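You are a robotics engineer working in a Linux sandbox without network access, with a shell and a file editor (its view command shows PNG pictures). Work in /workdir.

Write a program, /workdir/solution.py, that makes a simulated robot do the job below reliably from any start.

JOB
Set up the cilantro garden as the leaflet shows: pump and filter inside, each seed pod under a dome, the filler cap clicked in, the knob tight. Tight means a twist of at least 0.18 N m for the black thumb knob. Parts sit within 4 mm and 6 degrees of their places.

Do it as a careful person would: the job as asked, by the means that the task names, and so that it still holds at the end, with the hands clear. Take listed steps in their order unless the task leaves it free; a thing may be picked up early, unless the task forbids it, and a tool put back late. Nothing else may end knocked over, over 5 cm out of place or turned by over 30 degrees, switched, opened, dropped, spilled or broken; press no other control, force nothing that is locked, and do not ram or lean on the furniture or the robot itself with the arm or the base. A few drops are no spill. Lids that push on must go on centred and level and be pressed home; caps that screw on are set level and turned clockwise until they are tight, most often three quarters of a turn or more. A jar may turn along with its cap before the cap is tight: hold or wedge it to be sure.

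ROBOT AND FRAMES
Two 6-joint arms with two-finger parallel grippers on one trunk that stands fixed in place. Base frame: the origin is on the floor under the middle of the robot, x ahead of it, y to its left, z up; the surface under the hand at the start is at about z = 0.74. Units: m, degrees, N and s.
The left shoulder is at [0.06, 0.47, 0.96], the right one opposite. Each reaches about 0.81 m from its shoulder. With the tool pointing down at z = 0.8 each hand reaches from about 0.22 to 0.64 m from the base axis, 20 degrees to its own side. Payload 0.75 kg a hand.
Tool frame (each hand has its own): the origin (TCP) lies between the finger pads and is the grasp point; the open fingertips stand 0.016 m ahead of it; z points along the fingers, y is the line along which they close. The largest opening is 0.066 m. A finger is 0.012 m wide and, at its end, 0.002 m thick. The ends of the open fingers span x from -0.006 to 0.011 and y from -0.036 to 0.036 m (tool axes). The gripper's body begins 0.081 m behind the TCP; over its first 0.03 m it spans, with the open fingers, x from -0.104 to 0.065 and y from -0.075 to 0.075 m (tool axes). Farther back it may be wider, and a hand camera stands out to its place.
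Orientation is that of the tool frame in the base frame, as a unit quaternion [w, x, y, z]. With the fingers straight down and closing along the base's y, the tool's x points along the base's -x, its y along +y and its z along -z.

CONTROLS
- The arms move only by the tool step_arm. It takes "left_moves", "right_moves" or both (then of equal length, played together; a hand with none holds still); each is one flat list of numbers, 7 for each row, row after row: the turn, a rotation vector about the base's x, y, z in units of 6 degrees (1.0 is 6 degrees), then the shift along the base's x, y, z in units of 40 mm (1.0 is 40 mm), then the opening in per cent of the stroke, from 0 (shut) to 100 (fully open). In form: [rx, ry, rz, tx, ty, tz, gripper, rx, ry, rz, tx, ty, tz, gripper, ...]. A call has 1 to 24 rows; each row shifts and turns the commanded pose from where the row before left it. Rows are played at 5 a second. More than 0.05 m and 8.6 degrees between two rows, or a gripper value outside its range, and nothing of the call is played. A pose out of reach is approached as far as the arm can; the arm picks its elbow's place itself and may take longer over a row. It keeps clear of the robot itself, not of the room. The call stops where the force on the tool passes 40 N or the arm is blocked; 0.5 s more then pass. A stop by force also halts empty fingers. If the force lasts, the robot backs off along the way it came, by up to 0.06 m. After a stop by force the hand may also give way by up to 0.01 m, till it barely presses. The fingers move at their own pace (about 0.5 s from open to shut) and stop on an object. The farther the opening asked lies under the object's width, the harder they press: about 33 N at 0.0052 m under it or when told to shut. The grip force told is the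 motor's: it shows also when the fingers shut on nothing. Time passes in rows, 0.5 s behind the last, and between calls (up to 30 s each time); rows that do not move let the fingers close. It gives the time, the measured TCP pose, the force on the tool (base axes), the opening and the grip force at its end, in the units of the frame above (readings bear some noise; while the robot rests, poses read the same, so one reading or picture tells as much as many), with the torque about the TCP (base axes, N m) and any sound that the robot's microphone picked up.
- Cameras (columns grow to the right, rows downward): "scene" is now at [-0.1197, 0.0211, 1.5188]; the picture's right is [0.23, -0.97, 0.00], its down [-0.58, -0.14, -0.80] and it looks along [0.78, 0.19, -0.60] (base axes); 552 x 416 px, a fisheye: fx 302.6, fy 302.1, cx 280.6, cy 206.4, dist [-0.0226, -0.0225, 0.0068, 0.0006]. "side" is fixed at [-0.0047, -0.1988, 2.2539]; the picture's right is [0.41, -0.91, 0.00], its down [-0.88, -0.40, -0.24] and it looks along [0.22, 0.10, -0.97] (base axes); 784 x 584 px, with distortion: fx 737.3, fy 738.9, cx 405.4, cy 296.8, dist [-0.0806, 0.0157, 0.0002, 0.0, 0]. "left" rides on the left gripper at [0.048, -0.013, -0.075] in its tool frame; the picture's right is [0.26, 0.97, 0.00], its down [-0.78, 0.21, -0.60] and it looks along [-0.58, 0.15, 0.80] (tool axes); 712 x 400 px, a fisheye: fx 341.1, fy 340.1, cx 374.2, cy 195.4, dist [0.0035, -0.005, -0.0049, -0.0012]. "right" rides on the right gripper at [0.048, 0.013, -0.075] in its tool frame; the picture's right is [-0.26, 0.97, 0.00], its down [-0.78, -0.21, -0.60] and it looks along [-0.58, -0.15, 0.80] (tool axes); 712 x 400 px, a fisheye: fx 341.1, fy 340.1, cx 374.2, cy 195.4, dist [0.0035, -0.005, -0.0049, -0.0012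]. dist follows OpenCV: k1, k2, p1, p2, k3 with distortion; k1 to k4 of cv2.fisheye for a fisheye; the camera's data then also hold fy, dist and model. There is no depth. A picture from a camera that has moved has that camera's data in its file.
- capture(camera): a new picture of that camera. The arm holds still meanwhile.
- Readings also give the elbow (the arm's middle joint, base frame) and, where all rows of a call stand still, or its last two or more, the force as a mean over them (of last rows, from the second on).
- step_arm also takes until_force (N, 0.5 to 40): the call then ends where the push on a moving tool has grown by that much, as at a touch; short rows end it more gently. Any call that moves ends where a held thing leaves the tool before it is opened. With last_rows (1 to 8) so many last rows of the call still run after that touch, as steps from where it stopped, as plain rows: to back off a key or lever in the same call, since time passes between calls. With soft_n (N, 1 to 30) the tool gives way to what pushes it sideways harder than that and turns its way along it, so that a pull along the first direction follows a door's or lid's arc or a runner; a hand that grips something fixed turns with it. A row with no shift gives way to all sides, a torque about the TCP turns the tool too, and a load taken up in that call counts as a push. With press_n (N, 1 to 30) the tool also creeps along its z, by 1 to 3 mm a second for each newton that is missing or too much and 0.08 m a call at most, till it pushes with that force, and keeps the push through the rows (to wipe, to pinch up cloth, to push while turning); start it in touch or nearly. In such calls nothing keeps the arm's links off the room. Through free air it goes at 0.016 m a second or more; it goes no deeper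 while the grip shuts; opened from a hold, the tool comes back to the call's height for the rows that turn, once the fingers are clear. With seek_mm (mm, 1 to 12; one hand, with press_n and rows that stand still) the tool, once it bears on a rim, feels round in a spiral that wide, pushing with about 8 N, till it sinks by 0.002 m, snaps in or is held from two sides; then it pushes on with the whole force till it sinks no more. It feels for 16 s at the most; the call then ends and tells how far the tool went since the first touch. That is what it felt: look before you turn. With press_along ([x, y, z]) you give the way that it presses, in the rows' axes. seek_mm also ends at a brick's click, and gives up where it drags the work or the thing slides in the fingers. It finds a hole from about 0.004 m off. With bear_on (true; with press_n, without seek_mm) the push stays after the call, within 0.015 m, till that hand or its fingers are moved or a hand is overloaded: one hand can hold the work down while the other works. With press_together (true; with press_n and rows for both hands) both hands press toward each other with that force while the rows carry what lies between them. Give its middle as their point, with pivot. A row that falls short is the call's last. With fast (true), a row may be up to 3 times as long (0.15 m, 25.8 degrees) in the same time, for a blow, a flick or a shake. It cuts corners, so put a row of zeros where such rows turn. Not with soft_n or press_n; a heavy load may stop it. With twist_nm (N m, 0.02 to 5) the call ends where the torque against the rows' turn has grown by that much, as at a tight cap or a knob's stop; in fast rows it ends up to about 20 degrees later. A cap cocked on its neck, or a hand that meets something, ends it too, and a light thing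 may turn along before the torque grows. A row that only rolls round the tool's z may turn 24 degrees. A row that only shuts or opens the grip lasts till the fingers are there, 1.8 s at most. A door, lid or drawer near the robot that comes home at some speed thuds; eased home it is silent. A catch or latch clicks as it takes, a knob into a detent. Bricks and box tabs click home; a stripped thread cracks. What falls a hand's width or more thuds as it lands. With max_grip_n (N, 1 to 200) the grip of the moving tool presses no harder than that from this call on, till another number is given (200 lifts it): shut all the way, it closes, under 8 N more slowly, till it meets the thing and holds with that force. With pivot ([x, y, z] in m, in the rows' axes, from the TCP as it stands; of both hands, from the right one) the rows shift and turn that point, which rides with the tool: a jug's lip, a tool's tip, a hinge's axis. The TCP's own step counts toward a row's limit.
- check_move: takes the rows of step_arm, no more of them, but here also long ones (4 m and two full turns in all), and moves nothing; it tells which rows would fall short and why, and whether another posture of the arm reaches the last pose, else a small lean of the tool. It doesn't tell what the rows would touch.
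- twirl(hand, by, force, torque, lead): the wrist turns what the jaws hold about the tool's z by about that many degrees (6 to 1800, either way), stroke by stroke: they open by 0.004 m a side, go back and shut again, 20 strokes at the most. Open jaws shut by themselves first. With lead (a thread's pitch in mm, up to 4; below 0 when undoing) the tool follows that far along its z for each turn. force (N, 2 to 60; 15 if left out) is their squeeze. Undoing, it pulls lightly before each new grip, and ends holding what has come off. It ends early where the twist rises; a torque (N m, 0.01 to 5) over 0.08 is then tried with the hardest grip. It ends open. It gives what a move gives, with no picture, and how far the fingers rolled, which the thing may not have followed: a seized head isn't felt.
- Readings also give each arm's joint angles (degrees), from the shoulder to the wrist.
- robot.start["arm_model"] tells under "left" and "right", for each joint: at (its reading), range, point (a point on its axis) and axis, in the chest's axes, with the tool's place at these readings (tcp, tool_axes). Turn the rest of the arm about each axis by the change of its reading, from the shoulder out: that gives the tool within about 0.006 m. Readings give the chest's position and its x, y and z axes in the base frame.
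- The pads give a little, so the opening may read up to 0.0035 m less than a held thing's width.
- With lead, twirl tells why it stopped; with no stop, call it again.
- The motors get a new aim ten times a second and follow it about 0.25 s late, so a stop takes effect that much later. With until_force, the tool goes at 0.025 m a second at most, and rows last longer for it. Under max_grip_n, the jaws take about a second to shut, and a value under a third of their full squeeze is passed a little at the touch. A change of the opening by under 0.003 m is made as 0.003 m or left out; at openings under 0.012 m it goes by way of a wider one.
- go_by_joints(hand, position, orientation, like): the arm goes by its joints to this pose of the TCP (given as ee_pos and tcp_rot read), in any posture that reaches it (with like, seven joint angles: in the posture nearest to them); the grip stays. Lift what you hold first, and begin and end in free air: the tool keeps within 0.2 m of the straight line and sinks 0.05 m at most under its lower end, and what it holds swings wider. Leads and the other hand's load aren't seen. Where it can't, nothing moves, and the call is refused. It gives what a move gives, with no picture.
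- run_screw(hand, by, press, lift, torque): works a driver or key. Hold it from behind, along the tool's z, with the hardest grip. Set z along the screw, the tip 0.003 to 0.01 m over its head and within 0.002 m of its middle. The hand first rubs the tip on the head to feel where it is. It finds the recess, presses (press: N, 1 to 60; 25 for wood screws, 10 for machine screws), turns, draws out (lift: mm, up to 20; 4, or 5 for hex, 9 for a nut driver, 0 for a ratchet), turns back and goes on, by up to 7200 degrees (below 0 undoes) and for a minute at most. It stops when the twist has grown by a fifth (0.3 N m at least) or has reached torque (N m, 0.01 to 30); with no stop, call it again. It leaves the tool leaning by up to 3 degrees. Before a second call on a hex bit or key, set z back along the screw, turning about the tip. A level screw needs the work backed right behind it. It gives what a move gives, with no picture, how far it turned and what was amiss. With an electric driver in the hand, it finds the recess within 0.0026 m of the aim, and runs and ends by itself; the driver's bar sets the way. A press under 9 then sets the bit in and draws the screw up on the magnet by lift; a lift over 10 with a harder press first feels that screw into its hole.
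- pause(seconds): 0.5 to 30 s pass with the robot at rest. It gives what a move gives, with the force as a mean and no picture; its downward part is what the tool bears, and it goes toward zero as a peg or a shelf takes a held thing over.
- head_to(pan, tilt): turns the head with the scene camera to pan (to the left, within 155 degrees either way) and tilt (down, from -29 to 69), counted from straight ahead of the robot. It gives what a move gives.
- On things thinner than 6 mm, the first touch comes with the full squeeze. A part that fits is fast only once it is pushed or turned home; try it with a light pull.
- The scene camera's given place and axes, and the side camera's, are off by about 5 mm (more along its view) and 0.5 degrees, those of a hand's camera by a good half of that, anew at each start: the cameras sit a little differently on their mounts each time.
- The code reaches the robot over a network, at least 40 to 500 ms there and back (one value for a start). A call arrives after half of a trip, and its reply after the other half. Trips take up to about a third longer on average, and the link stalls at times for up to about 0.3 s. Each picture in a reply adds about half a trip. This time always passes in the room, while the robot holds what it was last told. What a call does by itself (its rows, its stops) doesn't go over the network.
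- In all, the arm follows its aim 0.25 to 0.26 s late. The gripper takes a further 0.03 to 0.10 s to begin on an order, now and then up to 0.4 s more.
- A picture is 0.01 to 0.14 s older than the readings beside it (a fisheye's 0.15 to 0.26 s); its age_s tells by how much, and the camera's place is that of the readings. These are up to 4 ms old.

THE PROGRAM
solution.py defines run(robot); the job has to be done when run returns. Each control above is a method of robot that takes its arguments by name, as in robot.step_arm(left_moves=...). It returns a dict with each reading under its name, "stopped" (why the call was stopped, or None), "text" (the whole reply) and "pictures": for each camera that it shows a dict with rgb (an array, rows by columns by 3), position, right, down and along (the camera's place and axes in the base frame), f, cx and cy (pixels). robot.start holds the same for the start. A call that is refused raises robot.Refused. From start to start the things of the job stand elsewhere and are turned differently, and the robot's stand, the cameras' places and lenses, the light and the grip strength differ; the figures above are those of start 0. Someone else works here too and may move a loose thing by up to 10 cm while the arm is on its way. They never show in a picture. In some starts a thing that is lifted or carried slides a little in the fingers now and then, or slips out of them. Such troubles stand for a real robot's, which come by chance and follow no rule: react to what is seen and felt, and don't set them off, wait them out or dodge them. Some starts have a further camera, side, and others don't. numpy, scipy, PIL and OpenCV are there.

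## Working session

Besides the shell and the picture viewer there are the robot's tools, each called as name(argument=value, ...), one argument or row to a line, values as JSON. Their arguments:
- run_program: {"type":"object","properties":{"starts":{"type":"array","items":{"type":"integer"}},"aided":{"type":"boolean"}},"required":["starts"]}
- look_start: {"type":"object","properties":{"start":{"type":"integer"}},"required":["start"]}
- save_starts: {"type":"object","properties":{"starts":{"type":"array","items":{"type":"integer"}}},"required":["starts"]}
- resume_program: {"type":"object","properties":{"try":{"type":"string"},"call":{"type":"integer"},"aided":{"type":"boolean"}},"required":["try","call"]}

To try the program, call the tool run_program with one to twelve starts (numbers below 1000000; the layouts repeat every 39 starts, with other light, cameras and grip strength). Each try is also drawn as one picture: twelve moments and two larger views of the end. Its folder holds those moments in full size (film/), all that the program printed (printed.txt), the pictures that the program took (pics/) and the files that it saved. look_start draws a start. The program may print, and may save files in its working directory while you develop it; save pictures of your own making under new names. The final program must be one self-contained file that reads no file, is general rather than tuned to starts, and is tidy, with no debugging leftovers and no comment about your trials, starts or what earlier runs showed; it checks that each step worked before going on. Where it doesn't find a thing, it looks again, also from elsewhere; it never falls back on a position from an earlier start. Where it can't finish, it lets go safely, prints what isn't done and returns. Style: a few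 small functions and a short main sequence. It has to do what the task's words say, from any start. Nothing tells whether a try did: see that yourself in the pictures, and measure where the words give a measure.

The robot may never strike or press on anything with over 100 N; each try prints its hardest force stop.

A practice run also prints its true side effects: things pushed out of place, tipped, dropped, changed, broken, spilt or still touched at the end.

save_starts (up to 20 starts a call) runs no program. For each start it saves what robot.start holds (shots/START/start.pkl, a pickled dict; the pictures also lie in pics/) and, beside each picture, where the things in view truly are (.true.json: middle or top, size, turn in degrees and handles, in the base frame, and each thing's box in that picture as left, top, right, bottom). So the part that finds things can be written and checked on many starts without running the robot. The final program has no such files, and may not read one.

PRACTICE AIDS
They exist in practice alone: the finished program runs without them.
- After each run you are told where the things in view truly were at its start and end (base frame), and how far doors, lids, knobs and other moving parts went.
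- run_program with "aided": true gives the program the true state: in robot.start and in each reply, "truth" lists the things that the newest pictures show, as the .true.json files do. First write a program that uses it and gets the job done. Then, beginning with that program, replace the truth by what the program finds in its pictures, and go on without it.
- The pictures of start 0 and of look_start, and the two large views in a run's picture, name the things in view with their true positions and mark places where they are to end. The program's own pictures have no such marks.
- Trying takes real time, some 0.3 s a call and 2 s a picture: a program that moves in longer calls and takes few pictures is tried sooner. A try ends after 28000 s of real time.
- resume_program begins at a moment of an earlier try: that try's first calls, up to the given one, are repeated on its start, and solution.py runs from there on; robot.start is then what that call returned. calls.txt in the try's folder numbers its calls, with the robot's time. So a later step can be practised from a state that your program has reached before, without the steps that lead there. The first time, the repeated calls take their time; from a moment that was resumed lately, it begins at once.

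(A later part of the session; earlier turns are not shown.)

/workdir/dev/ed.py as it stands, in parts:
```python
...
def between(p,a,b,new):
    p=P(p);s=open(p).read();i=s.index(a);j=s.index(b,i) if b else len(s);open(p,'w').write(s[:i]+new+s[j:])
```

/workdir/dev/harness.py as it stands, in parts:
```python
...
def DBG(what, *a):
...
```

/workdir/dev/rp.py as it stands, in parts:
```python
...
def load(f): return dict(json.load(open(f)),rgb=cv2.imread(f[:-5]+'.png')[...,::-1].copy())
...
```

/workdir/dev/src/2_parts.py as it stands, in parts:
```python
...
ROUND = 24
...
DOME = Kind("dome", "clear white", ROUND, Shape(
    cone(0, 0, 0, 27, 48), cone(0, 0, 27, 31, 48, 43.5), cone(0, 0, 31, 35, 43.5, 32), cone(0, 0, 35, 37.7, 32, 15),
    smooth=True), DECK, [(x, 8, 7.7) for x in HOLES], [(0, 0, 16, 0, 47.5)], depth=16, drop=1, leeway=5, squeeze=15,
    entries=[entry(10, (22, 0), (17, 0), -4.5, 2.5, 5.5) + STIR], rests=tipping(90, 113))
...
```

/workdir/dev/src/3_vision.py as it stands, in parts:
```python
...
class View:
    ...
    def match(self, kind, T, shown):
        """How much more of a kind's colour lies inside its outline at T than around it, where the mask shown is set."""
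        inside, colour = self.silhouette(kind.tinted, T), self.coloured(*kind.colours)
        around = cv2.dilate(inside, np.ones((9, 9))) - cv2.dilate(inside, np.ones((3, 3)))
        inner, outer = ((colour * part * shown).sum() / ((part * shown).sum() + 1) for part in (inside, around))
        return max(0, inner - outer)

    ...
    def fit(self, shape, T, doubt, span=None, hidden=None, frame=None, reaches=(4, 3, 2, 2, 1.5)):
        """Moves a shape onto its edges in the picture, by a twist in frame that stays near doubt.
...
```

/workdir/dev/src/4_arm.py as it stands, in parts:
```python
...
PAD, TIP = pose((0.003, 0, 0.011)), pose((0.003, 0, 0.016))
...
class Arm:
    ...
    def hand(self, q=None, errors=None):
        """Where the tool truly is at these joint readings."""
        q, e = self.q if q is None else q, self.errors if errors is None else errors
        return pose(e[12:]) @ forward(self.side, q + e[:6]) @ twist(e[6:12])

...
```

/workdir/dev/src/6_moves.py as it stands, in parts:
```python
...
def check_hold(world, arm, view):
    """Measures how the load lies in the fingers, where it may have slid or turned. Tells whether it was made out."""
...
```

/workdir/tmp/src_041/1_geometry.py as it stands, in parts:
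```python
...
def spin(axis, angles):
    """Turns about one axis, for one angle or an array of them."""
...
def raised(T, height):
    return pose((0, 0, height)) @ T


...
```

```bash
cd /workdir/dev; cat src/5_world.py
```

```text
# ---------------------------------------------------------------- what is where

CELL, LEAFLET_SLOPE = 0.004, 0.36
FIELD = grid(0.12 + CELL * np.arange(190), CELL * np.arange(-180, 180), [0]).reshape(190, 360, 3)


def cells(points):
    return np.int32(np.clip(np.round((points - FIELD[0, 0])[..., :2] / CELL), 0, np.array(FIELD.shape[:2]) - 1))


class Thing:
    def __init__(self, kind, T):
        self.kind, self.shape, self.pose = kind, kind.shape, T
        self.home = None
        self.sightings = []

    def middle(self):
        return apply(self.pose, self.shape.middle)

    def distance(self, points):
        return self.shape.distance(apply(inv(self.pose), points))


def hidden_by(things):
    def hidden(points, eye):
        out, ways = np.zeros(len(points), bool), unit(eye - points)
        for thing in things:
            low, high = thing.shape.low - 0.001, thing.shape.high + 0.001
            starts, rays = apply(inv(thing.pose), points), ways @ thing.pose[:3, :3] + 1e-9
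            first, last = np.sort([(low - starts) / rays, (high - starts) / rays], 0)
            first, last = np.maximum(first.max(1), 0.002), np.minimum(last.min(1), norm(eye - points, axis=1))
            met = (first < last) & ~out
            if met.any():
                steps = np.linspace(first[met], last[met], 32)[..., None]
                out[met] = (thing.shape.distance(starts[met] + rays[met] * steps) < 0.0005).any(0)
        return out
    return hidden


class Group:
    """Things that move as one, in the frame of the first. Only those of the given kinds show edges."""

    def __init__(self, things, *kinds):
        self.things, self.kinds = [Thing(thing.kind, inv(things[0].pose) @ thing.pose) for thing in things], kinds

    def outline(self, eye):
        edges = []
        for thing in self.things:
            if thing.kind in self.kinds:
                points, ways = thing.shape.outline(apply(inv(thing.pose), eye))
                points, ways = apply(thing.pose, points), ways @ thing.pose[:3, :3].T
                shown = ~hidden_by([other for other in self.things if other is not thing])(points, eye)
                edges.append([points[shown], ways[shown]])
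        return np.hstack(edges)


def footprint(points):
    return cv2.fillConvexPoly(np.zeros(FIELD.shape[:2], np.uint8), cv2.convexHull(cells(points)[:, ::-1].copy()), 1)


def flatten(U, T):
    """The pose U, kept at the height and tilt of T."""
    return pose([*U[:2, 3], T[2, 3]], (0, 0, heading(U @ inv(T)))) @ pose(-T[:3, 3]) @ T


def colour_map(views, colours, z):
    """The share of the views that show each cell of the field, at this height, in one of these colours."""
    field, shown, weight = FIELD + [0, 0, z], 0, 0.3
    for view in views:
        pixels, near = view.project(field), norm(field - view.pose[:3, 3], axis=2) ** -2
        shown = shown + near * view.sample(view.coloured(*colours) * view.unknown, pixels)
        weight = weight + near * view.sample(view.unknown, pixels)
    return np.float32((shown + 0.1) / weight)


def guesses(views, kind, rest, count, level, area):
    """Likely poses of a kind on a level area: where the views show its colour on its footprint and not around it."""
    shape, upright = kind.shape, abs(rest[2, 2]) > 0.99
    heights = apply(rest, kind.tinted.hulls[0])[:, 2]
    shown = np.mean([colour_map(views, kind.colours, level + heights.min() + share * np.ptp(heights))
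                     for share in (0.1, 0.5, 0.9)], 0) ** 2
    yaws = np.arange(0, 360 / (len(kind.turns) if upright else 1), 16 if len(kind.turns) == ROUND else 6)
    poses = spin(2, yaws) @ pose(-apply(rest, kind.tinted.middle) * [1, 1, 0]) @ rest
    scores, size = [], int(shape.radius / CELL) + 8
    for T in poses:
        foot = np.zeros((2 * size + 1,) * 2, np.uint8)
        for points in kind.tinted.hulls:
            cv2.fillConvexPoly(foot, cv2.convexHull(np.int32(8 * (apply(T, points)[:, 1::-1] / CELL + size))), 1, shift=3)
        halo = cv2.dilate(foot, np.ones((9, 9))) - cv2.dilate(foot, np.ones((3, 3)))
        scores.append(cv2.filter2D(shown, -1, foot / foot.sum() - halo / halo.sum()))
    best, turn, out = np.max(scores, 0) * area, np.argmax(scores, 0), []
    flips = [0] if len(yaws) == 1 else [0, 180] if kind.is_long else range(0, 180 if upright else 360, 30)
    while len(out) < count and best.max() > 0.02:
        i, j = np.unravel_index(best.argmax(), best.shape)
        out.append([pose(FIELD[i, j] + [0, 0, level], (0, 0, flip)) @ poses[turn[i, j]] for flip in flips])
        cv2.circle(best, (int(j), int(i)), int(min(shape.radius, 0.04) / CELL), 0, -1)
    return sum(out, [])


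def judge(views, kind, T, hidden):
    """Fits a guess in the views that show it best. Gives how well it agrees with them, and its pose."""
    shape, worth = kind.shape, []
    for view in views:
        points = apply(T, shape.skin[::len(shape.skin) // 40])
        worth.append((view.sample(view.unknown, view.project(points)) > 0).mean() ** 2
                     / norm(points.mean(0) - view.pose[:3, 3]))
    scores, weights = [0], [0.05]
    for rank, k in enumerate(np.argsort(worth)[::-1][:4]):
        if worth[k] > 0.1 and (rank < 2 or max(scores) > 0.1):
            view, reach = views[k], 0.008 + shape.radius / 20
            span = [reach, reach, 0, 0, 0, (0 if len(kind.turns) == ROUND and abs(T[2, 2]) > 0.99 else 0.7 / shape.radius)]
            U, share, _ = view.fit(shape, T, [0.004, 0.004, 0.002, 0.5, 0.5, 4], span if rank == 0 else None, hidden,
                                   pose(apply(T, shape.middle)))
            scores.append(share * view.match(kind, U, view.unknown))
            weights.append(worth[k])
            T = flatten(U, T) if rank == 0 else T
    return np.average(scores, weights=weights), T


class Head:
    """The scene camera, with the error of its given pose."""

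    def __init__(self):
        self.errors, self.doubt = np.zeros(6), np.array([0.005] * 3 + [0.5] * 3)

    def camera(self, given, errors=None):
        return given @ twist(self.errors if errors is None else errors)


class Shot:
    """Where a camera was for one picture, and how that place changes with each error of its arm or head."""

    def __init__(self, rig, reading):
        self.rig, self.reading = rig, reading
        self.rates = np.transpose([untwist(rig.camera(reading, rig.errors + nudge) @ inv(self.camera())) / nudge.sum()
                                   for nudge in np.diag(rig.doubt) / 100])

    def camera(self):
        return self.rig.camera(self.reading)


class World:
    def __init__(self, robot):
        self.robot, self.head = robot, Head()
        self.arms = [Arm(robot, side) for side in SIGN]
        self.things, self.gone, self.bare = [], [], FIELD[..., 0] < 0
        self.plate, self.tight = Thing(PLATE, pose((0, 0, 0.78))), False
        DBG("world", self)

    def of(self, kind):
        return [thing for thing in self.things if thing.kind is kind]

    def lacks(self, kind):
        return len(self.of(kind)) < len(kind.homes)

    def take(self, thing):
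        self.things.remove(thing)
        self.forget(thing)
        thing.home = None
        return thing

    def forget(self, thing):
        """Parts a thing that moves from its sightings. They still tell about the arms."""
        self.gone.append(Thing(thing.kind, thing.pose))
        self.gone[-1].sightings, thing.sightings = thing.sightings, []

    def garden(self):
        return [thing for thing in self.things if thing.kind is TANK or thing.home is not None]

    def move_garden(self, move):
        for thing in self.garden():
            self.forget(thing)
            thing.pose = move @ thing.pose

    def hidden(self, *but):
        return hidden_by([thing for thing in self.things if thing not in but] + [self.plate])

    def picture(self, arm=None):
        """A view from the hand of an arm, or else from the head."""
        name = arm.side if arm else "scene"
        if arm:
            arm.note(self.robot.pause(seconds=0.5))
        view = View(self.robot.capture(camera=name)["pictures"][name])
        view.shot = Shot(arm, arm.q) if arm else Shot(self.head, view.pose)
        if arm:
            view.pose = arm.mount
            for corners in both_fingers(FINGER, arm.gap) + both_fingers(KNUCKLE, arm.gap):
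                view.cover(corners)
        view.pose = view.shot.camera()
        for other in () if arm else self.arms:
            view.cover(apply(other.hand(), hand_points(other.gap)))
        view.bare = view.free
        for holder in [arm] if arm else self.arms:
            if holder.load:
                load = view.silhouette(holder.load.shape, holder.hand() @ holder.held)
                view.free = view.free * (1 - cv2.dilate(load, np.ones((9, 9) if arm else (3, 3))))
        DBG("view", view)
        return view

    def chart(self, views):
        """Maps the table: its outline, and the part of it that is not taken up by anything but known things."""
        self.mark_known(views, self.things)
        self.bare |= colour_map(views, ("wood", "tan"), TABLE) > 0.6
        wood = np.uint8(self.bare)
        for thing in self.things:
            wood |= footprint(apply(thing.pose, thing.shape.points))
        wood = cv2.morphologyEx(cv2.morphologyEx(wood, cv2.MORPH_CLOSE, np.ones((5, 5))), cv2.MORPH_OPEN, np.ones((7, 7)))
        outline = max(cv2.findContours(wood, cv2.RETR_EXTERNAL, cv2.CHAIN_APPROX_SIMPLE)[0], key=cv2.contourArea)
        self.table = cv2.erode(cv2.fillConvexPoly(0 * wood, cv2.convexHull(outline), 1), np.ones((5, 5)))
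        self.wood = cv2.morphologyEx(cv2.fillPoly(0 * wood, [outline], 1), cv2.MORPH_CLOSE, np.ones((21, 21)),
                                     borderValue=0)
        wall = FIELD[..., 1] < FIELD[self.wood > 0, 1].min()
        leaflet = (self.wood == 0) & (FIELD[..., 0] > 0.58) & (FIELD[..., 1] < 0.3)
        self.room = CELL * (cv2.distanceTransform(np.uint8(~wall & ~leaflet), cv2.DIST_L2, 5) - 1)

    def clearance(self, points, *but, slack=0.0):
        """How far each set of points stays from the table, the wall, the leaflet, the robot and the things."""
        height = points[..., 2] - TABLE
        i, j = np.moveaxis(cells(points - height[..., None] * [LEAFLET_SLOPE, 0, 0]), -1, 0)
        out = np.minimum(height, self.room[i, j] - 0.005 + slack)
        for thing in self.things + [self.plate]:
            if thing not in but:
                near = norm(points - thing.middle(), axis=-1) < thing.shape.radius + 0.04
                out[near] = np.minimum(out[near], thing.distance(points[near]))
        return out.min(-1)

    def mark_known(self, views, things):
        for view in views:
            view.unknown = view.free * (1 - view.silhouette(PLATE.shape, self.plate.pose))
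            for thing in things:
                own = cv2.dilate(view.coloured(*thing.kind.colours), np.ones((5, 5)))
                view.unknown *= 1 - own * cv2.dilate(view.silhouette(thing.shape, thing.pose), np.ones((3, 3)))

    def align(self, view):
        """Turns a hand's view till all known things lie on their edges."""
        points, ways = np.hstack([view.edges(thing.shape, thing.pose, self.hidden(thing)) for thing in self.things])
        for span, fine in ((7, 3), (1.5, 1.5)) if len(points) > 60 else ():
            view.pose = view.pose @ inv(twist(view.search(points, ways, view.pose, [0] * 3 + [span] * 3, fine)))

    def survey(self, views):
        """Finds all things and the arms' errors from a view of the head and views of the hands."""
        self.find(views[:1])
        for view in views:
            if view is not views[0]:
                view.pose = view.shot.camera()
                self.align(view)
            self.sight(view, [0.008, 0.008, 0, 0, 0, 0])
            self.adjust()
        for _ in range(2):
            self.things, self.bare = [], FIELD[..., 0] < 0
            for view in views:
                view.pose = view.shot.camera()
            self.find(views)
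            for view in views:
                self.sight(view)
            self.adjust()
        self.chart(views)

    def is_free(self, thing):
        skin = apply(thing.pose, thing.shape.skin[::20])
        return all(other.distance(skin).min() > -0.002 and (other.kind in (TANK, DECK) and other in self.garden() or norm(
            (other.middle() - thing.middle()) * [1, 1, 0.66]) > 0.02) for other in self.things)

    def find(self, views):
        """Looks for the things that are not known yet, in those parts of the views that known things leave free."""
        self.chart(views)
        for kinds in KINDS * 2:
            wanted, count = [kind for kind in kinds if self.lacks(kind)], 2 * sum(len(kind.homes) for kind in kinds) + 1
            self.mark_known(views if wanted else (), self.things)
            found = [(*judge(views, kind, T, self.hidden()), kind)
                     for kind in wanted for T in guesses(views, kind, kind.rests[0], count, TABLE, self.table)]
            for score, T, kind in sorted(found, key=lambda f: -f[0]):
                if score > 0.1 and self.lacks(kind) and self.is_free(Thing(kind, T)):
                    self.things.append(Thing(kind, T))
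                    DBG('found', self.things[-1], score)

    def find_stray(self, views, kind, least):
        """Adds the best seen unknown thing of a kind, however it lies on the table or the garden. Tells if there is one."""
        self.chart(views)
        floors, found = [(TABLE, self.table)], []
        for under, height in ((TANK, 0.013), (DECK, 0.0077), (BASKET, 0.0438)):
            things = [thing for thing in self.garden() if thing.kind is under]
            if things and (under is not TANK or self.lacks(DECK) or self.of(DECK)[0].home is None):
                area = footprint(np.vstack([apply(thing.pose, thing.shape.points) for thing in things]))
                floors.append((things[0].pose[2, 3] + height, area))
        for rest, floor in itertools.product(kind.rests, floors):
            for T in guesses(views, kind, rest, 3, *floor):
                score, T = judge(views, kind, T, self.hidden())
                if score > least:
                    edges = sum(len(view.edges(kind.shape, T, self.hidden())[0]) for view in views)
                    found.append((score * edges ** 0.5, Thing(kind, T)))
        DBG("strays", ["%.1f %s" % (s, at(t.pose)) for s, t in sorted(found, key=lambda f: -f[0])[:5]])
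        for score, thing in sorted(found, key=lambda f: -f[0]):
            if self.is_free(thing):
                self.things.append(thing)
                DBG('found', thing, score)
                return True
        return False

    def sight(self, view, span=None):
        """Notes where this view shows the known things."""
        for thing in self.things:
            near = norm(thing.middle() - view.pose[:3, 3]) < 0.55 or view.shot.rig is self.head
            if near and (thing.home is None or thing.kind is DECK):
                U, share, H = view.fit(thing.shape, thing.pose, [0.006] * 3 + [1.5] * 2 + [3], span, self.hidden(thing))
                if share > 0.45:
                    spread = inv(H + np.diag([1e3] * 3 + [1e-3] * 3)) + np.diag([0.0007 ** 2] * 3 + [0.3 ** 2] * 3)
                    thing.sightings.append((view.shot, inv(view.pose) @ U, inv(spread)))

    def adjust(self):
        """Finds the errors of arms and cameras, and the places of the things, that best agree with all sightings."""
        rigs, marks = self.arms + [self.head], [thing for thing in self.things + self.gone if thing.sightings]
        first = dict(zip(rigs, np.cumsum([0] + [len(rig.errors) for rig in rigs])))
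        prior = np.r_[(*(rig.doubt for rig in rigs), np.tile([0.05, 0.05, 10], len(marks)))] ** -2.0
        fixed = len(prior) - 3 * len(marks)
        for softness in (100, 20, 8):
            A, b = np.diag(prior), -prior * np.r_[(*(rig.errors for rig in rigs), np.zeros(3 * len(marks)))]
            cameras = {shot: shot.camera() for shot in {s[0] for thing in marks for s in thing.sightings}}
            for k, thing in enumerate(marks):
                for shot, seen, W in thing.sightings:
                    U = cameras[shot] @ seen
                    miss = np.r_[(U - thing.pose)[:3, 3], untwist(U @ thing.pose.T * np.pad(np.ones((3, 3)), (0, 1)))[3:]]
                    J = np.c_[shot.rates, -np.eye(6)[:, [0, 1, 5]]]
                    J[:3, :-3] += np.cross(np.radians(shot.rates[3:].T), U[:3, 3]).T
                    columns = np.r_[first[shot.rig] + np.arange(len(shot.rig.errors)), fixed + 3 * k + np.arange(3)]
                    weighted = J.T @ W / (1 + miss @ W @ miss / softness)
                    A[np.ix_(columns, columns)] += weighted @ J
                    b[columns] -= weighted @ miss
            step = np.linalg.solve(A, b)
            for rig in rigs:
                rig.errors = rig.errors + step[first[rig]:][:len(rig.errors)]
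            for thing, (x, y, yaw) in zip(marks, step[fixed:].reshape(-1, 3)):
                thing.pose = pose(thing.pose[:3, 3] + [x, y, 0], (0, 0, yaw)) @ pose(-thing.pose[:3, 3]) @ thing.pose
        for thing in self.things:
            if thing.home is not None and thing.kind is not DECK:
                thing.pose = self.of(thing.kind.on)[0].pose @ thing.home
```

```bash
cd /workdir/dev; cat rp.py t33.py t34.py t36.py t38.py; nproc; cat src/3_vision.py
```

```text
"""replay of final-build runs from their pictures"""
from lib import *
import lib,json,os
def pics(run):
    out=[]
    for f in sorted(glob.glob(f'/workdir/runs/{run}/pics/*.json')):
        n,name=os.path.basename(f)[:-5].split('_');out.append((int(n),name,f))
    return sorted(out)
def load(f): return dict(json.load(open(f)),rgb=cv2.imread(f[:-5]+'.png')[...,::-1].copy())
class R:
    start=FakeRobot.start
    def pause(s,seconds): return s.start
    def capture(s,camera): return {'pictures':{camera:s.next}}
def shoot(w,name,f,gap=.066):
    p=w.robot.next=load(f)
    if name=='scene':
        return w.picture()
    a=w.arms[name=='right'];a.gap=gap;a.q=backward(name,View(p).pose@inv(nominal_mount(name)));a.note=lambda r:0
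    v=w.picture(a);a.q=a.joints(down((0.25,0.42*SIGN[a.side],1.1)));del a.note;return v
def surveyed(run):
    c=f'/workdir/tmp/w_{run}.pkl'
    w=World(R());P=[p for p in pics(run) if p[0]>0][:15]
    for a in w.arms:
        a.q=a.joints(down((0.25,0.42*SIGN[a.side],1.1)));a.mount=true_mount(load([p for p in pics(run) if p[1]==a.side][0][2]),a.side,.066)
    if os.path.exists(c):
        E,T,(w.wood,w.room,w.table,w.bare)=pickle.load(open(c,'rb'));w.things=[Thing(BY[n],U) for n,U in T]
        for r,e in zip(w.arms+[w.head],E): r.errors=e
        return w
    w.survey([shoot(w,n,f) for _,n,f in P])
    pickle.dump(([r.errors for r in w.arms+[w.head]],[(t.kind.name,t.pose) for t in w.things],(w.wood,w.room,w.table,w.bare)),open(c,'wb'))
    return w
if __name__=='__main__':
    w=surveyed(sys.argv[1]);print(len(w.things),' '.join(t.kind.name+at(t.pose) for t in w.things))
    for a in w.arms: print((a.errors*([1]*6+[1e3]*3+[1]*3+[1e3]*3)).round(1))
from lib import *
import lib,re
SC=[]
lib.DBG=lambda k,*a: SC.append((a[0].kind.name,a[1])) if k=='found' else None
class R:
    start=FakeRobot.start
    def pause(s,seconds): return s.start
    def capture(s,camera): return {'pictures':{camera:s.next}}
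def replay(run):
    d='/workdir/runs/'+run;S={}
    for s in pickle.load(open(d+'/shots.pkl','rb')):
        if s['n']<=48: S.setdefault(s['n'],s)
    r=R();w=World(r);V=[]
    for a in w.arms:
        a.note=lambda r:0;a.q=a.joints(down((0.25,0.42*SIGN[a.side],1.1)))
    for n,s in S.items():
        r.next=dict(s['lens'],rgb=cv2.imread(d+'/'+s['file'])[...,::-1].copy())
        if s['arm']:
            a=w.arms[s['arm']['side']=='right'];a.q,a.gap,a.mount=s['arm']['q'],s['arm']['gap'],s['arm']['mount'];V.append(w.picture(a))
        else: V.append(w.picture())
    w.survey(V);return w
if __name__=='__main__':
  for run in sys.argv[1:]:
    t=time.time();w=replay(run);w0=ck(run,48)
    dev=max(min([norm((t.pose-u.pose)[:2,3]) for u in w.of(t.kind)]+[9]) for t in w0.things)
    print(run,len(w.things),len(w0.things),'dev %.1f'%(dev*1e3),[at(t.pose) for t in w.of(GAUGE)+w0.of(GAUGE)],['%.2f'%s for k,s in SC if k=='gauge'],'min',min(SC[-len(w.things):],key=lambda s:s[1]),'%.0fs'%(time.time()-t),flush=True);SC.clear()
from rp import *
w=surveyed('041_start36')
d=max(w.of(DOME),key=lambda t:t.pose[1,3]);w.things=[d]+w.of(CAP)
for a in w.arms[:1]:
    print(a.side,norm((d.middle()-shoulder(a.side))[:2]))
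    for dx in (0,-.004,-.008,-.012,-.02):
        T=pose((dx,0,0))@d.pose;grip,width=DOME.grips[0]
        for short in (0,.003,.006):
            leans=np.arange(-180,180,5);tools=backed(DOME.turns[:,None]@grip@spin(1,180-leans)@inv(PAD),short)
            P=T@tools;q=a.joints(P);m=np.minimum(q-LOWEST,HIGHEST-q).min(-1);ok=(m>3)
            c=w.clearance(carried(P[ok],hand_points(.06)),d) if ok.any() else np.array([])
            e=effort(w,a,P,.06,d,slack=3*short)
            print(dx,short,ok.sum(),[(int(180-l),round(float(x)*1e3,1)) for l,x in zip(lean(P[ok]),c) if l>100 and x>-.005][:8],'min effort %.1f'%e.min(),'lift ok',(strain(a,raised(P[ok],.04))<NO_WAY).sum())
from rp import *
def world30():
    w=surveyed('041_start30');F={n:(s,f) for n,s,f in pics('041_start30')}
    w.things=[t for t in w.things if t.kind in(TANK,DECK,LAMP,POST,GAUGE,CAP,KNOB,BLOCK)]
    tank,deck=w.of(TANK)[0],w.of(DECK)[0];tank.pose=pose((.321,.044,TABLE),(0,0,-92));deck.home=DECK.homes[0];deck.pose=tank.pose@deck.home
    for k in (BASKET,POD): 
        for h in k.homes: t=Thing(k,deck.pose@h);t.home=h;w.things.append(t)
    return w,F
def views(w,F,ns):
    V=[]
    for n in ns:
        v=shoot(w,*F[n]);v.n=n;V.append(v)
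    return V
def fix(w,V):
    "put the garden where the views show it"
    v=V[0];T,s,_=v.fit(Group(w.of(TANK)+w.of(DECK),TANK,DECK),w.of(TANK)[0].pose,[.01,.01,.001,.1,.1,2],[.012,.012,0,0,0,2]);T=flatten(T,w.of(TANK)[0].pose);print('tank',at(T),s);w.move_garden(T@inv(w.of(TANK)[0].pose))
if __name__=='__main__':
    w,F=world30();V=views(w,F,(554,551,559));fix(w,V)
    for i in (0,1,3): t=Thing(DOME,w.of(DECK)[0].pose@DOME.homes[[0,2,3,1][i]]);t.home=DOME.homes[[0,2,3,1][i]];w.things.append(t)
    print([at(t.pose) for t in w.of(DOME)])
    lib.DBG=lambda k,*a: print(' | '.join(a[0][:5])) if k=='strays' else None
    w.chart(V);rest=DOME.rests[2];T=pose((.407,.088,TABLE))@rest
    print([at(g) for g in guesses(V,DOME,rest,3,TABLE,w.table)])
    s,U=judge(V,DOME,T,w.hidden());o=[v.fit(DOME.shape,U,[.004,.004,.002,.5,.5,4],None,w.hidden()) for v in V];print('%.2f'%s,at(U),w.is_free(Thing(DOME,U)),['%.2f %.2f'%(x[1],v.match(DOME,x[0],v.unknown)) for v,x in zip(V,o)])
    w.find_stray(V,DOME,.1)
    ims=[draw(v,[(DOME.shape,x[0])],4,(400,400),w.hidden()) for v,x in zip(V,o)]
    for v,x in zip(V,o):
        c=v.project(x[0][:3,3]);m=np.dstack([v.coloured('clear')*255,v.unknown*100,v.coloured('white')*255]).astype(np.uint8);ims.append(cv2.resize(cv2.getRectSubPix(m,(100,100),tuple(c)),(400,400)))
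    show(ims,3)
from t36 import *
import re
def table(kind,view,hand,held,hidden):
    pads,known=hand@PAD,hand@held;out=[]
    for slid in (0,.004,.008):
        T,s,_=view.fit(kind.shape,raised(known,-slid),[0.0015,0.0007,0.002,1,2,1],None,hidden,pads);out.append((s,view.match(kind,T,view.free),'s%d'%(slid*1e3),T))
    for angle in (0,*range(20,170,20),*range(-20,-170,-20)):
        T,s,_=view.fit(kind.shape,pads@spin(1,angle)@inv(pads)@known,[0.003,0.0007,0.003,2,5,2],[0.007,0,0.007,0,10,0],hidden,pads);out.append((s,view.match(kind,T,view.free),angle,T))
    return out
if sys.argv[1]=='30':
    w,F=world30();a=w.arms[1];v=shoot(w,*F[372]);d=min(surveyed('041_start30').of(DOME),key=lambda t:t.pose[1,3])
    seen=locate(w,v,d);held=inv(v.pose@inv(a.mount)@pose((0,0,HOVER)))@seen;print(mm(held))
    v=shoot(w,*F[382],gap=.0465);t=time.time();o=table(DOME,v,v.pose@inv(a.mount),held,None);print(time.time()-t)
    print(' '.join('%s:%.2f/%.2f'%(x[2],x[0],x[1]) for x in o));o.sort(key=lambda x:-x[0]-x[1]/2)
    show([draw(v,[(DOME.shape,x[3])],2,(440,440)) for x in o[:4]],4)
else:
    K=BY[sys.argv[1]]
    for d in sorted(glob.glob('../runs/03[679]_start*')+glob.glob('../runs/040_start*')):
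        for s in pickle.load(open(d+'/shots.pkl','rb')):
            if s['tag'].startswith('hold '+K.name) and float(s['tag'].split()[-1])<float(sys.argv[2]):
                v=View(dict(s['lens'],rgb=cv2.imread(d+'/'+s['file'])[...,::-1].copy()));v.pose=s['pose'];v.free=np.unpackbits(s['free'])[:v.free.size].reshape(v.free.shape);A=s['arm']
                o=table(K,v,v.pose@inv(A['mount']),A['held'],None);f=lambda x:'%s:%.2f/%.2f'%(x[2],x[0],x[1]);key=lambda x:x[0]+x[1]/2
                b0,b1=max(o[:4],key=key),max(o[4:],key=key)
                print(d.split('/')[-1],s['n'],s['tag'],f(b0),f(b1),'gain %.2f'%(key(b1)-key(b0)),flush=True)
2
# ---------------------------------------------------------------- pictures

# Colours against the table's wood, as logarithms of red / green, green / blue and green.
TONES = [("wood", 0, 0, 0), ("wood", 0.01, -0.02, -0.25), ("wood", 0, 0, 0.17), ("wood", -0.08, -0.08, 0.2),
         ("wood", 0.02, 0.02, -0.45), ("tan", -0.06, 0.01, 0.3), ("tan", -0.01, 0.11, -0.2),
         ("white", -0.26, -0.3, 0.65), ("white", -0.26, -0.32, 0.3), ("white", -0.28, -0.3, 1),
         ("clear", -0.21, -0.17, 0.25), ("dark", -0.2, -0.28, -0.55), ("dark", -0.16, -0.22, -1),
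         ("dark", -0.19, -0.24, -0.2), ("brown", -0.05, -0.13, -0.45), ("brown", -0.05, -0.14, -0.1),
         ("red", 0.7, -0.25, -0.4),
         ("green", -0.65, 0.15, 0.38), ("green", -0.5, 0.12, 0),
         ("blue", -0.55, -0.75, 0), ("blue", -0.42, -0.55, -0.5), ("blue", -0.33, -0.47, 0.05)]


class View:
    """One fisheye picture, the pose of its camera and the mask of what is not covered."""

    def __init__(self, picture):
        self.lens, self.rgb = picture, picture["rgb"]
        self.pose = np.eye(4)
        self.pose[:3] = np.c_[picture["right"], picture["down"], picture["along"], picture["position"]]
        self.pose = twist(untwist(self.pose))
        self.height, self.width = self.rgb.shape[:2]
        vivid = cv2.transform(self.soft(), np.eye(3) - 0.4 / 3)
        self.slopes = [np.int16(cv2.Sobel(vivid, cv2.CV_32F, *way, scale=16)) for way in ((1, 0), (0, 1))]
        self.grain = float(np.median(norm(self.slopes[0][::3, ::3], axis=2)))
        self.free = np.zeros((self.height, self.width), np.uint8)
        cv2.circle(self.free, (int(picture["cx"]), int(picture["cy"])), int(1.04 * picture["f"]), 1, -1)
        self.free[:3] = self.free[-3:] = self.free[:, :3] = self.free[:, -3:] = 0
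        self.edge_maps = self.tones = None

    def soft(self):
        return cv2.GaussianBlur(self.rgb.astype(np.float32), (0, 0), 0.9)

    def warp(self, angle):
        return np.polyval([*self.lens["dist"][::-1], 1], np.minimum(angle ** 2, 1.7))

    def project(self, points):
        x, y, z = np.moveaxis(apply(inv(self.pose), points), -1, 0)
        radius = np.hypot(x, y) + 1e-12
        angle = np.arctan2(radius, z)
        scale, lens = angle * self.warp(angle) / radius, self.lens
        return np.stack([lens["cx"] + lens["f"] * x * scale, lens["cy"] + lens["fy"] * y * scale], -1)

    def sample(self, image, pixels):
        flat = np.asarray(pixels, np.float32).reshape(-1, 2)
        rows = np.resize(flat, (len(flat) // 512 + 1, 512, 2))
        values = cv2.remap(image, rows, None, cv2.INTER_LINEAR).reshape(-1, *image.shape[2:])
        return values[:len(flat)].reshape(np.shape(pixels)[:-1] + image.shape[2:])

    def coloured(self, *names):
        """The mask of the pixels that have one of these colours."""
        if self.tones is None:
            logs = np.log(self.soft() + 8)
            warmth = logs[..., 0] - logs[..., 2]
            warm = (self.free > 0) & (warmth > 0.35) & (logs[..., 0] - logs[..., 1] < 0.5) & (logs[..., 1] > 4)
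            usual = np.median(logs[warm], 0) if warm.sum() > 2000 else np.log(np.float32([128, 98, 72]))
            alike = (np.abs(warmth - usual[0] + usual[2]) < 0.2) & (logs[..., 1] > usual[1] - 0.45)
            wood = np.float32((self.free > 0) & alike)[..., None]
            near = cv2.blur(cv2.blur(np.dstack([logs * wood, wood]), (61, 61)), (61, 61))
            r, g, b = np.moveaxis(logs - (near[..., :3] + 0.002 * usual) / (near[..., 3:] + 0.002), -1, 0)
            self.tones, least = np.zeros_like(self.free), np.inf
            for k, (_, x, y, z) in enumerate(TONES):
                off = (r - g - x) ** 2 + (g - b - y) ** 2 + 0.16 * (g - z) ** 2
                self.tones[off < least], least = k, np.minimum(least, off)
        return np.uint8([tone[0] in names for tone in TONES])[self.tones]

    def silhouette(self, shape, T):
        mask, eye = np.zeros_like(self.free), self.pose[:3, 3]
        for points in shape.hulls:
            rays = apply(T, points) - eye
            rays = unit(rays[cv2.convexHull(np.float32(rays[:, :2] / np.minimum(rays[:, 2:], -0.005)), returnPoints=False)])
            rim = rays + (np.roll(rays, -1, 0) - rays) * np.arange(8)[:, None] / 8
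            cv2.fillPoly(mask, [np.int32(self.project(eye + rim.reshape(-1, 3)) * 4)], 1, shift=2)
        return mask

    def match(self, kind, T, shown):
        """How much more of a kind's colour lies inside its outline at T than around it, where the mask shown is set."""
        inside, colour = self.silhouette(kind.tinted, T), self.coloured(*kind.colours)
        around = cv2.dilate(inside, np.ones((9, 9))) - cv2.dilate(inside, np.ones((3, 3)))
        inner, outer = ((colour * part * shown).sum() / ((part * shown).sum() + 1) for part in (inside, around))
        return max(0, inner - outer)

    def cover(self, corners):
        """Masks out the convex body with these corners."""
        share = np.linspace(0, 1, 7 if len(corners) < 20 else 1)[:, None, None, None]
        points = corners if len(share) == 1 else corners[:, None] * share + corners * (1 - share)
        hull = cv2.convexHull(np.clip(self.project(points.reshape(-1, 3)), -2000, 2000).astype(np.int32))
        cv2.fillConvexPoly(self.free, hull, 0)
        cv2.polylines(self.free, [hull], True, 0, 7)

    def contrast(self, gx, gy, a, b):
        """How plainly (0 to 1) an edge with the normal (a, b) shows in these slopes."""
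        across, along = gx * a + gy * b, gy * a - gx * b
        g = np.sqrt(np.einsum("...i,...i", across, across)) - np.sqrt(np.einsum("...i,...i", along, along))
        return np.maximum(g, 0) / (np.abs(g) + 4 * self.grain)

    def normals(self, points, ways):
        pixels = self.project(points)
        way = unit(self.project(points + ways * 1e-4) - pixels)
        return pixels, np.c_[-way[:, 1], way[:, 0]]

    def rates(self, points, frame):
        """The shift in pixels of the points for each unit of a twist in this frame."""
        axes = frame[:3, :3].T
        moves = np.concatenate([axes + 0 * points[:, None],
                                np.cross(np.radians(axes), (points - frame[:3, 3])[:, None]) * 1000], 1)
        shifts = self.project(points[:, None] + moves * 1e-5) - self.project(points)[:, None]
        return np.swapaxes(shifts, 1, 2) * ([1e5] * 3 + [1e2] * 3)

    def nearest_edges(self, pixels, normals, reach):
        """How far along each normal the picture has an edge, and how plain that is."""
        steps = np.arange(-reach - 0.5, reach + 0.6, 0.5)
        line = pixels[:, None] + normals[:, None] * steps[:, None]
        g = self.contrast(*(self.sample(s, line) for s in self.slopes), *normals.T[..., None, None])
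        peaks = g[:, 1:-1] * (g[:, 1:-1] >= g[:, :-2]) * (g[:, 1:-1] > g[:, 2:])
        i, k = np.arange(len(g)), np.argmax(peaks * np.exp(-(steps[1:-1] / reach) ** 2), 1)
        a, b, c = g[i, k], g[i, k + 1], g[i, k + 2]
        offsets = steps[k + 1] + 0.25 * np.clip((a - c) / (a - 2 * b + c - 1e-6), -1, 1)
        return offsets, np.clip(2 * peaks[i, k] - 0.4, 0, 1)

    def search(self, points, ways, frame, span, fine=2.0):
        """The twist within span that lays these edges best on the picture's."""
        if self.edge_maps is None:
            turns = np.arange(8, dtype=np.float32) * np.pi / 8
            self.edge_maps = np.array([np.uint8(255 * np.where(self.free, cv2.GaussianBlur(self.contrast(
                *self.slopes, np.cos(t), np.sin(t)), (0, 0), 0.8), 0.15)) for t in turns])
        some = np.linspace(0, len(points) - 1, min(200, len(points))).astype(int)
        (pixels, normals), rates = self.normals(points[some], ways[some]), self.rates(points[some], frame)
        counts = np.ceil(np.array(span) * np.sqrt((rates ** 2).sum(1).mean(0)) / fine).astype(int)
        twists = grid(*(np.linspace(-a, a, 2 * n + 1) for a, n in zip(span, counts)))
        kinds, scores = np.round(np.arctan2(normals[:, 1], normals[:, 0]) * 8 / np.pi).astype(int) % 8, []
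        for batch in np.array_split(twists, len(twists) // 2000 + 1):
            u, v = (np.clip(batch @ rates[:, k].T + pixels[:, k] + 0.5, 0, size - 1).astype(int)
                    for k, size in enumerate((self.width, self.height)))
            scores.append(self.edge_maps[kinds, v, u].mean(1))
        return twists[np.argmax(np.concatenate(scores))]

    def edges(self, shape, T, hidden=None):
        """The edges of a shape at T that should show, in the base frame."""
        points, ways = shape.outline(apply(inv(T), self.pose[:3, 3]))
        points, ways = apply(T, points), ways @ T[:3, :3].T
        shown = self.sample(self.free, self.project(points)) > 0
        if hidden:
            shown[shown] = ~hidden(points[shown], self.pose[:3, 3])
        return points[shown], ways[shown]

    def fit(self, shape, T, doubt, span=None, hidden=None, frame=None, reaches=(4, 3, 2, 2, 1.5)):
        """Moves a shape onto its edges in the picture, by a twist in frame that stays near doubt.

        Gives the pose, the share of its edges that were found and the information matrix."""
        frame = pose(T[:3, 3]) if frame is None else frame
        prior, x = (np.array(doubt) + 1e-7) ** -2, np.zeros(6)
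        for k, reach in enumerate(((None,) if span else ()) + reaches):
            move = frame @ twist(x) @ inv(frame)
            if k in (0, 1 if span else 0, 3):
                points, ways = self.edges(shape, move @ T, hidden)
                points, ways = apply(inv(move), points), ways @ move[:3, :3]
            if len(points) < 12:
                return T, 0.0, np.zeros((6, 6))
            if reach is None:
                x = self.search(points, ways, frame, span)
                continue
            pixels, normals = self.normals(apply(move, points), ways @ move[:3, :3].T)
            offsets, plain = self.nearest_edges(pixels, normals, reach)
            J, step = np.einsum("ni,nij->nj", normals, self.rates(apply(move, points), frame @ pose(x[:3]))), np.zeros(6)
            for _ in range(4):
                weighted = J.T * plain / (4 + ((offsets - J @ step) * 6 / reach) ** 2)
                step = np.linalg.solve(weighted @ J + np.diag(prior), weighted @ offsets - prior * x)
            x = x + step
        return frame @ twist(x) @ inv(frame) @ T, np.mean(plain * (np.abs(offsets - J @ step) < 1)), weighted @ J


FINGER_EDGE = np.array([[14.8, 17.8, -19], [8.4, 0.15, 16.5], [-1.7, -0.15, 15.5], [-16.3, 4.1, -25.1]]) / 1000
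FINGER = np.array([[8.4, 0, 16.5], [-1.7, 0, 15.5], [8.4, 2, 16.5], [-1.7, 2, 15.5],
                   [20, 5, -38], [-25, 6.5, -50], [20, 33, -48], [-25, 30, -50]]) / 1000
KNUCKLE = np.array([[x, y, z] for y in (6, 33) for x, z in (
    (19, -39), (27, -42), (31, -47), (30, -55), (20, -60), (24, -80), (-25, -80), (-25, -50))]) / 1000


def both_fingers(points, gap):
    return [(points + [0, gap / 2, 0]) * [1, sign, 1] for sign in (-1, 1)]


class FingerEdges:
    def __init__(self, gap):
        corners = np.array(both_fingers(FINGER_EDGE, gap))
        sides = np.diff(corners, axis=1)[:, :, None]
        self.points = (corners[:, :-1, None] + sides * np.linspace(0.1, 0.9, 16)[:, None]).reshape(-1, 3)
        self.ways = np.repeat(unit(sides), 16, 2).reshape(-1, 3)

    def outline(self, _):
        return self.points, self.ways


def nominal_mount(side):
    s = SIGN[side]
    return twist(untwist(np.array([[0.2563 * s, -0.7756, -0.5769, 0.0483], [0.9666, 0.2059 * s, 0.1526 * s, -0.0128 * s],
                                   [0, -0.5967, 0.8025, -0.0745], [0, 0, 0, 1]])))


def true_mount(picture, side, gap):
    """The hand camera's pose in the frame of the fingers, from where they show in its picture."""
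    view = View(picture)
    view.pose = nominal_mount(side)
    fingers, _, _ = view.fit(FingerEdges(gap), np.eye(4), [0.004] * 3 + [0.3] * 3, [0.009] * 3 + [0] * 3,
                             frame=pose(view.pose[:3, 3]), reaches=(3, 2, 2, 1.5))
    return inv(fingers) @ view.pose
```

```bash
cd /workdir/dev; . ~/.env; cat ed.py; cat build.py; python - <<'E'
from ed import *
between(6,'def check_hold(','# ---------------------------------------------------------------- handling','''def check_hold(world, arm, view):
    """Measures how the load lies in the fingers, where it may have slid or turned. Tells whether it was made out."""
    view.free, free = view.bare, view.free
    kind, pads, known, hidden = arm.load.kind, arm.hand() @ PAD, arm.hand() @ arm.held, world.hidden()
    fits = [(view.fit(kind.shape, raised(known, -slid), [0.0015, 0.0007, 0.002, 1, 2, 1], None, hidden, pads), 5 * slid)
            for slid in (0, 0.004, 0.008)]
    least, near = 0.22 if kind is DOME else 0.3, (18, -18, 36, -36) * (len(kind.turns) < ROUND)
    for angles, enough in (((0,), 1), (near, 0.62), (range(-160, 180, 20) if not kind.is_long else (), least)):
        for angle in angles if max(fit[0][1] for fit in fits) < enough else ():
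            fits.append((view.fit(kind.shape, pads @ spin(1, angle) @ inv(pads) @ known, [0.003, 0.0007, 0.003, 2, 5, 2],
                                  [0.007, 0, 0.007, 0, 10, 0], hidden, pads), 0.1 + min(abs(angle), 40) / 400))
    (T, share, _), _ = max(fits, key=lambda fit: fit[0][1] - fit[1] + view.match(kind, fit[0][0], view.free) / 2)
    DBG("hold", view, arm.load, T, share, known)
    view.free = free
    if share > 0.3:
        arm.held = inv(arm.hand()) @ T
    return share > least


''')
E
sed -n 150,180p src/6_moves.py; time python t38.py 30
```

```text
import glob
def P(n): return glob.glob(f'/workdir/dev/src/{n}_*.py')[0] if isinstance(n,int) else n
def sub(p,a,b,n=1):
    p=P(p);s=open(p).read();assert a in s,(p,a);open(p,'w').write(s.replace(a,b,n))
def between(p,a,b,new):
    p=P(p);s=open(p).read();i=s.index(a);j=s.index(b,i) if b else len(s);open(p,'w').write(s[:i]+new+s[j:])
"""build.py [ck=runs/NNN/ckXXXX.bin] [stop=name] [extra=file] | final"""
import glob,sys,base64,re
o=dict(a.split('=') if '=' in a else (a,1) for a in sys.argv[1:])
src=''.join(open(f).read() for f in sorted(glob.glob('/workdir/dev/src/[1-8]_*.py')))
if 'final' in o:
    src=''.join(l for l in src.splitlines(True) if not l.strip().startswith('DBG(')).replace('def main(robot)','def run(robot)').rstrip()+'\n'
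else:
    h=open('/workdir/dev/harness.py').read()
    if 'ck' in o:
        f=glob.glob(o['ck'])[0];h=h.replace('CHECKPOINT = None','CHECKPOINT = (%d, %r)'%(int(re.findall(r'ck(\d+)',f)[-1]),base64.b64encode(open(f,'rb').read()).decode()))
    if 'stop' in o: h=h.replace('STOP_AT = None','STOP_AT = %r'%o['stop'])
    src+=h+(open(o['extra']).read() if 'extra' in o else '')
compile(src,'s','exec');open('/workdir/solution.py','w').write(src);print(len(src.splitlines()),'lines',len(src))
    """Where this view shows a thing that should stand at its known place, or None. If loose, it may also lean."""
    doubt = [0.004, 0.004, 0.003, 3, 3, 4] if loose else [0.003, 0.003, 0.001, 0.4, 0.4, 2]
    turn = 0.2 / thing.shape.radius * (len(thing.kind.turns) < ROUND or lean(thing.pose) > 20)
    spans = [None, [0.008, 0.008, 0, 0, 0, turn]] + [[0.005, 0.005, 0, 4, 4, 0]] * (loose and thing.kind is LAMP)
    fits = [view.fit(thing.shape, thing.pose, doubt, span, world.hidden(thing), pose(thing.middle())) for span in spans]
    T, share, _ = max(fits, key=lambda fit: fit[1] + 0.03 * (fit is fits[0]))
    DBG("locate", view, thing, T, share)
    return T if share > (0.25 if thing.kind is DOME else 0.52 if loose else 0.4) else None


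def sight(world, view, thing):
    seen = locate(world, view, thing)
    if seen is None:
        raise Trouble(f"the {thing.kind.name} is not where it was", thing)
    return seen


def check_hold(world, arm, view):
    """Measures how the load lies in the fingers, where it may have slid or turned. Tells whether it was made out."""
    view.free, free = view.bare, view.free
    kind, pads, known, hidden = arm.load.kind, arm.hand() @ PAD, arm.hand() @ arm.held, world.hidden()
    fits = [(view.fit(kind.shape, raised(known, -slid), [0.0015, 0.0007, 0.002, 1, 2, 1], None, hidden, pads), 5 * slid)
            for slid in (0, 0.004, 0.008)]
    least, near = 0.22 if kind is DOME else 0.3, (18, -18, 36, -36) * (len(kind.turns) < ROUND)
    for angles, enough in (((0,), 1), (near, 0.62), (range(-160, 180, 20) if not kind.is_long else (), least)):
        for angle in angles if max(fit[0][1] for fit in fits) < enough else ():
            fits.append((view.fit(kind.shape, pads @ spin(1, angle) @ inv(pads) @ known, [0.003, 0.0007, 0.003, 2, 5, 2],
                                  [0.007, 0, 0.007, 0, 10, 0], hidden, pads), 0.1 + min(abs(angle), 40) / 400))
    (T, share, _), _ = max(fits, key=lambda fit: fit[0][1] - fit[1] + view.match(kind, fit[0][0], view.free) / 2)
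    DBG("hold", view, arm.load, T, share, known)
    view.free = free
(-11.2 1.7 25.1 | 0.1 175.3 -2.9)
1.0182576179504395
s0:0.03/0.20 s4:0.07/0.29 s8:0.10/0.34 0:0.15/0.49 20:0.31/0.67 40:0.49/0.63 60:0.07/0.35 80:0.28/0.35 100:0.40/0.62 120:0.33/0.70 140:0.49/0.51 160:0.43/0.52 -20:0.16/0.05 -40:0.30/0.65 -60:0.29/0.63 -80:0.36/0.62 -100:0.26/0.70 -120:0.30/0.59 -140:0.32/0.48 -160:0.44/0.44
real	0m3.104s
user	0m3.023s
sys	0m0.061s
```

View /workdir/tmp/m.png

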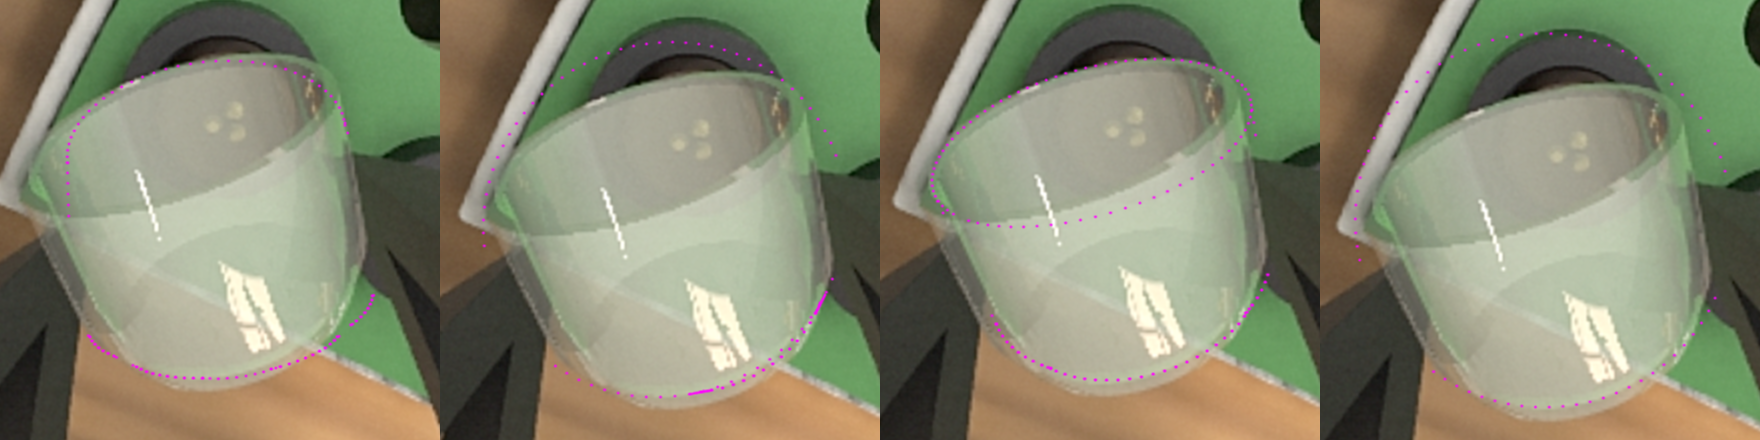

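```bash
cd /workdir/dev; . ~/.env; (OMP_NUM_THREADS=1 python t33.py 040_start63 039_start26 > ../tmp/a1.txt 2>&1 &) ; rm -f ../tmp/w_041_start36.pkl; OMP_NUM_THREADS=1 python rp.py 041_start36; sleep 75; cat ../tmp/a1.txt
```

```text
22 deck<353 -29 740 y87 l0> tank<535 -23 740 y-91 l0> lamp<650 417 740 y-95 l0> post<496 396 747 y-7 l90> gauge<364 422 740 y-0 l0> cap<667 156 740 y-0 l0> filter<469 458 740 y95 l0> basket<555 -239 740 y0 l0> basket<326 -247 740 y-1 l0> basket<544 -319 740 y-0 l0> pump<326 189 740 y87 l0> basket<666 -227 740 y-2 l0> knob<346 339 740 y-0 l0> pod<487 -376 740 y-0 l0> pod<417 -254 740 y-1 l0> pod<474 -321 740 y-1 l0> pod<664 -166 740 y-0 l0> dome<537 -443 740 y1 l0> dome<626 -363 740 y-0 l0> dome<624 -509 740 y-0 l0> dome<670 35 740 y0 l0> block<405 349 740 y89 l0>
[-1.2  0.1 -0.4  2.5 -3.1  0.7  0.4  0.4  0.5 -0.   0.1  0.  -1.1  0.  -1. ]
[-1.5 -0.4  0.4  3.4 -0.4  2.4 -0.4 -0.4 -0.6  0.2 -0.   0.1  1.7 -0.7  0.9]
040_start63 22 22 dev 1.2 ['<616 225 740 y1 l0>', '<616 225 740 y1 l0>'] ['0.26', '0.68', '0.75'] min ('dome', np.float64(0.3793484864975755)) 66s
039_start26 22 22 dev 0.8 ['<692 220 740 y0 l0>', '<692 220 740 y0 l0>'] ['0.28', '0.63', '0.63'] min ('dome', np.float64(0.3689473904669985)) 54s
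```

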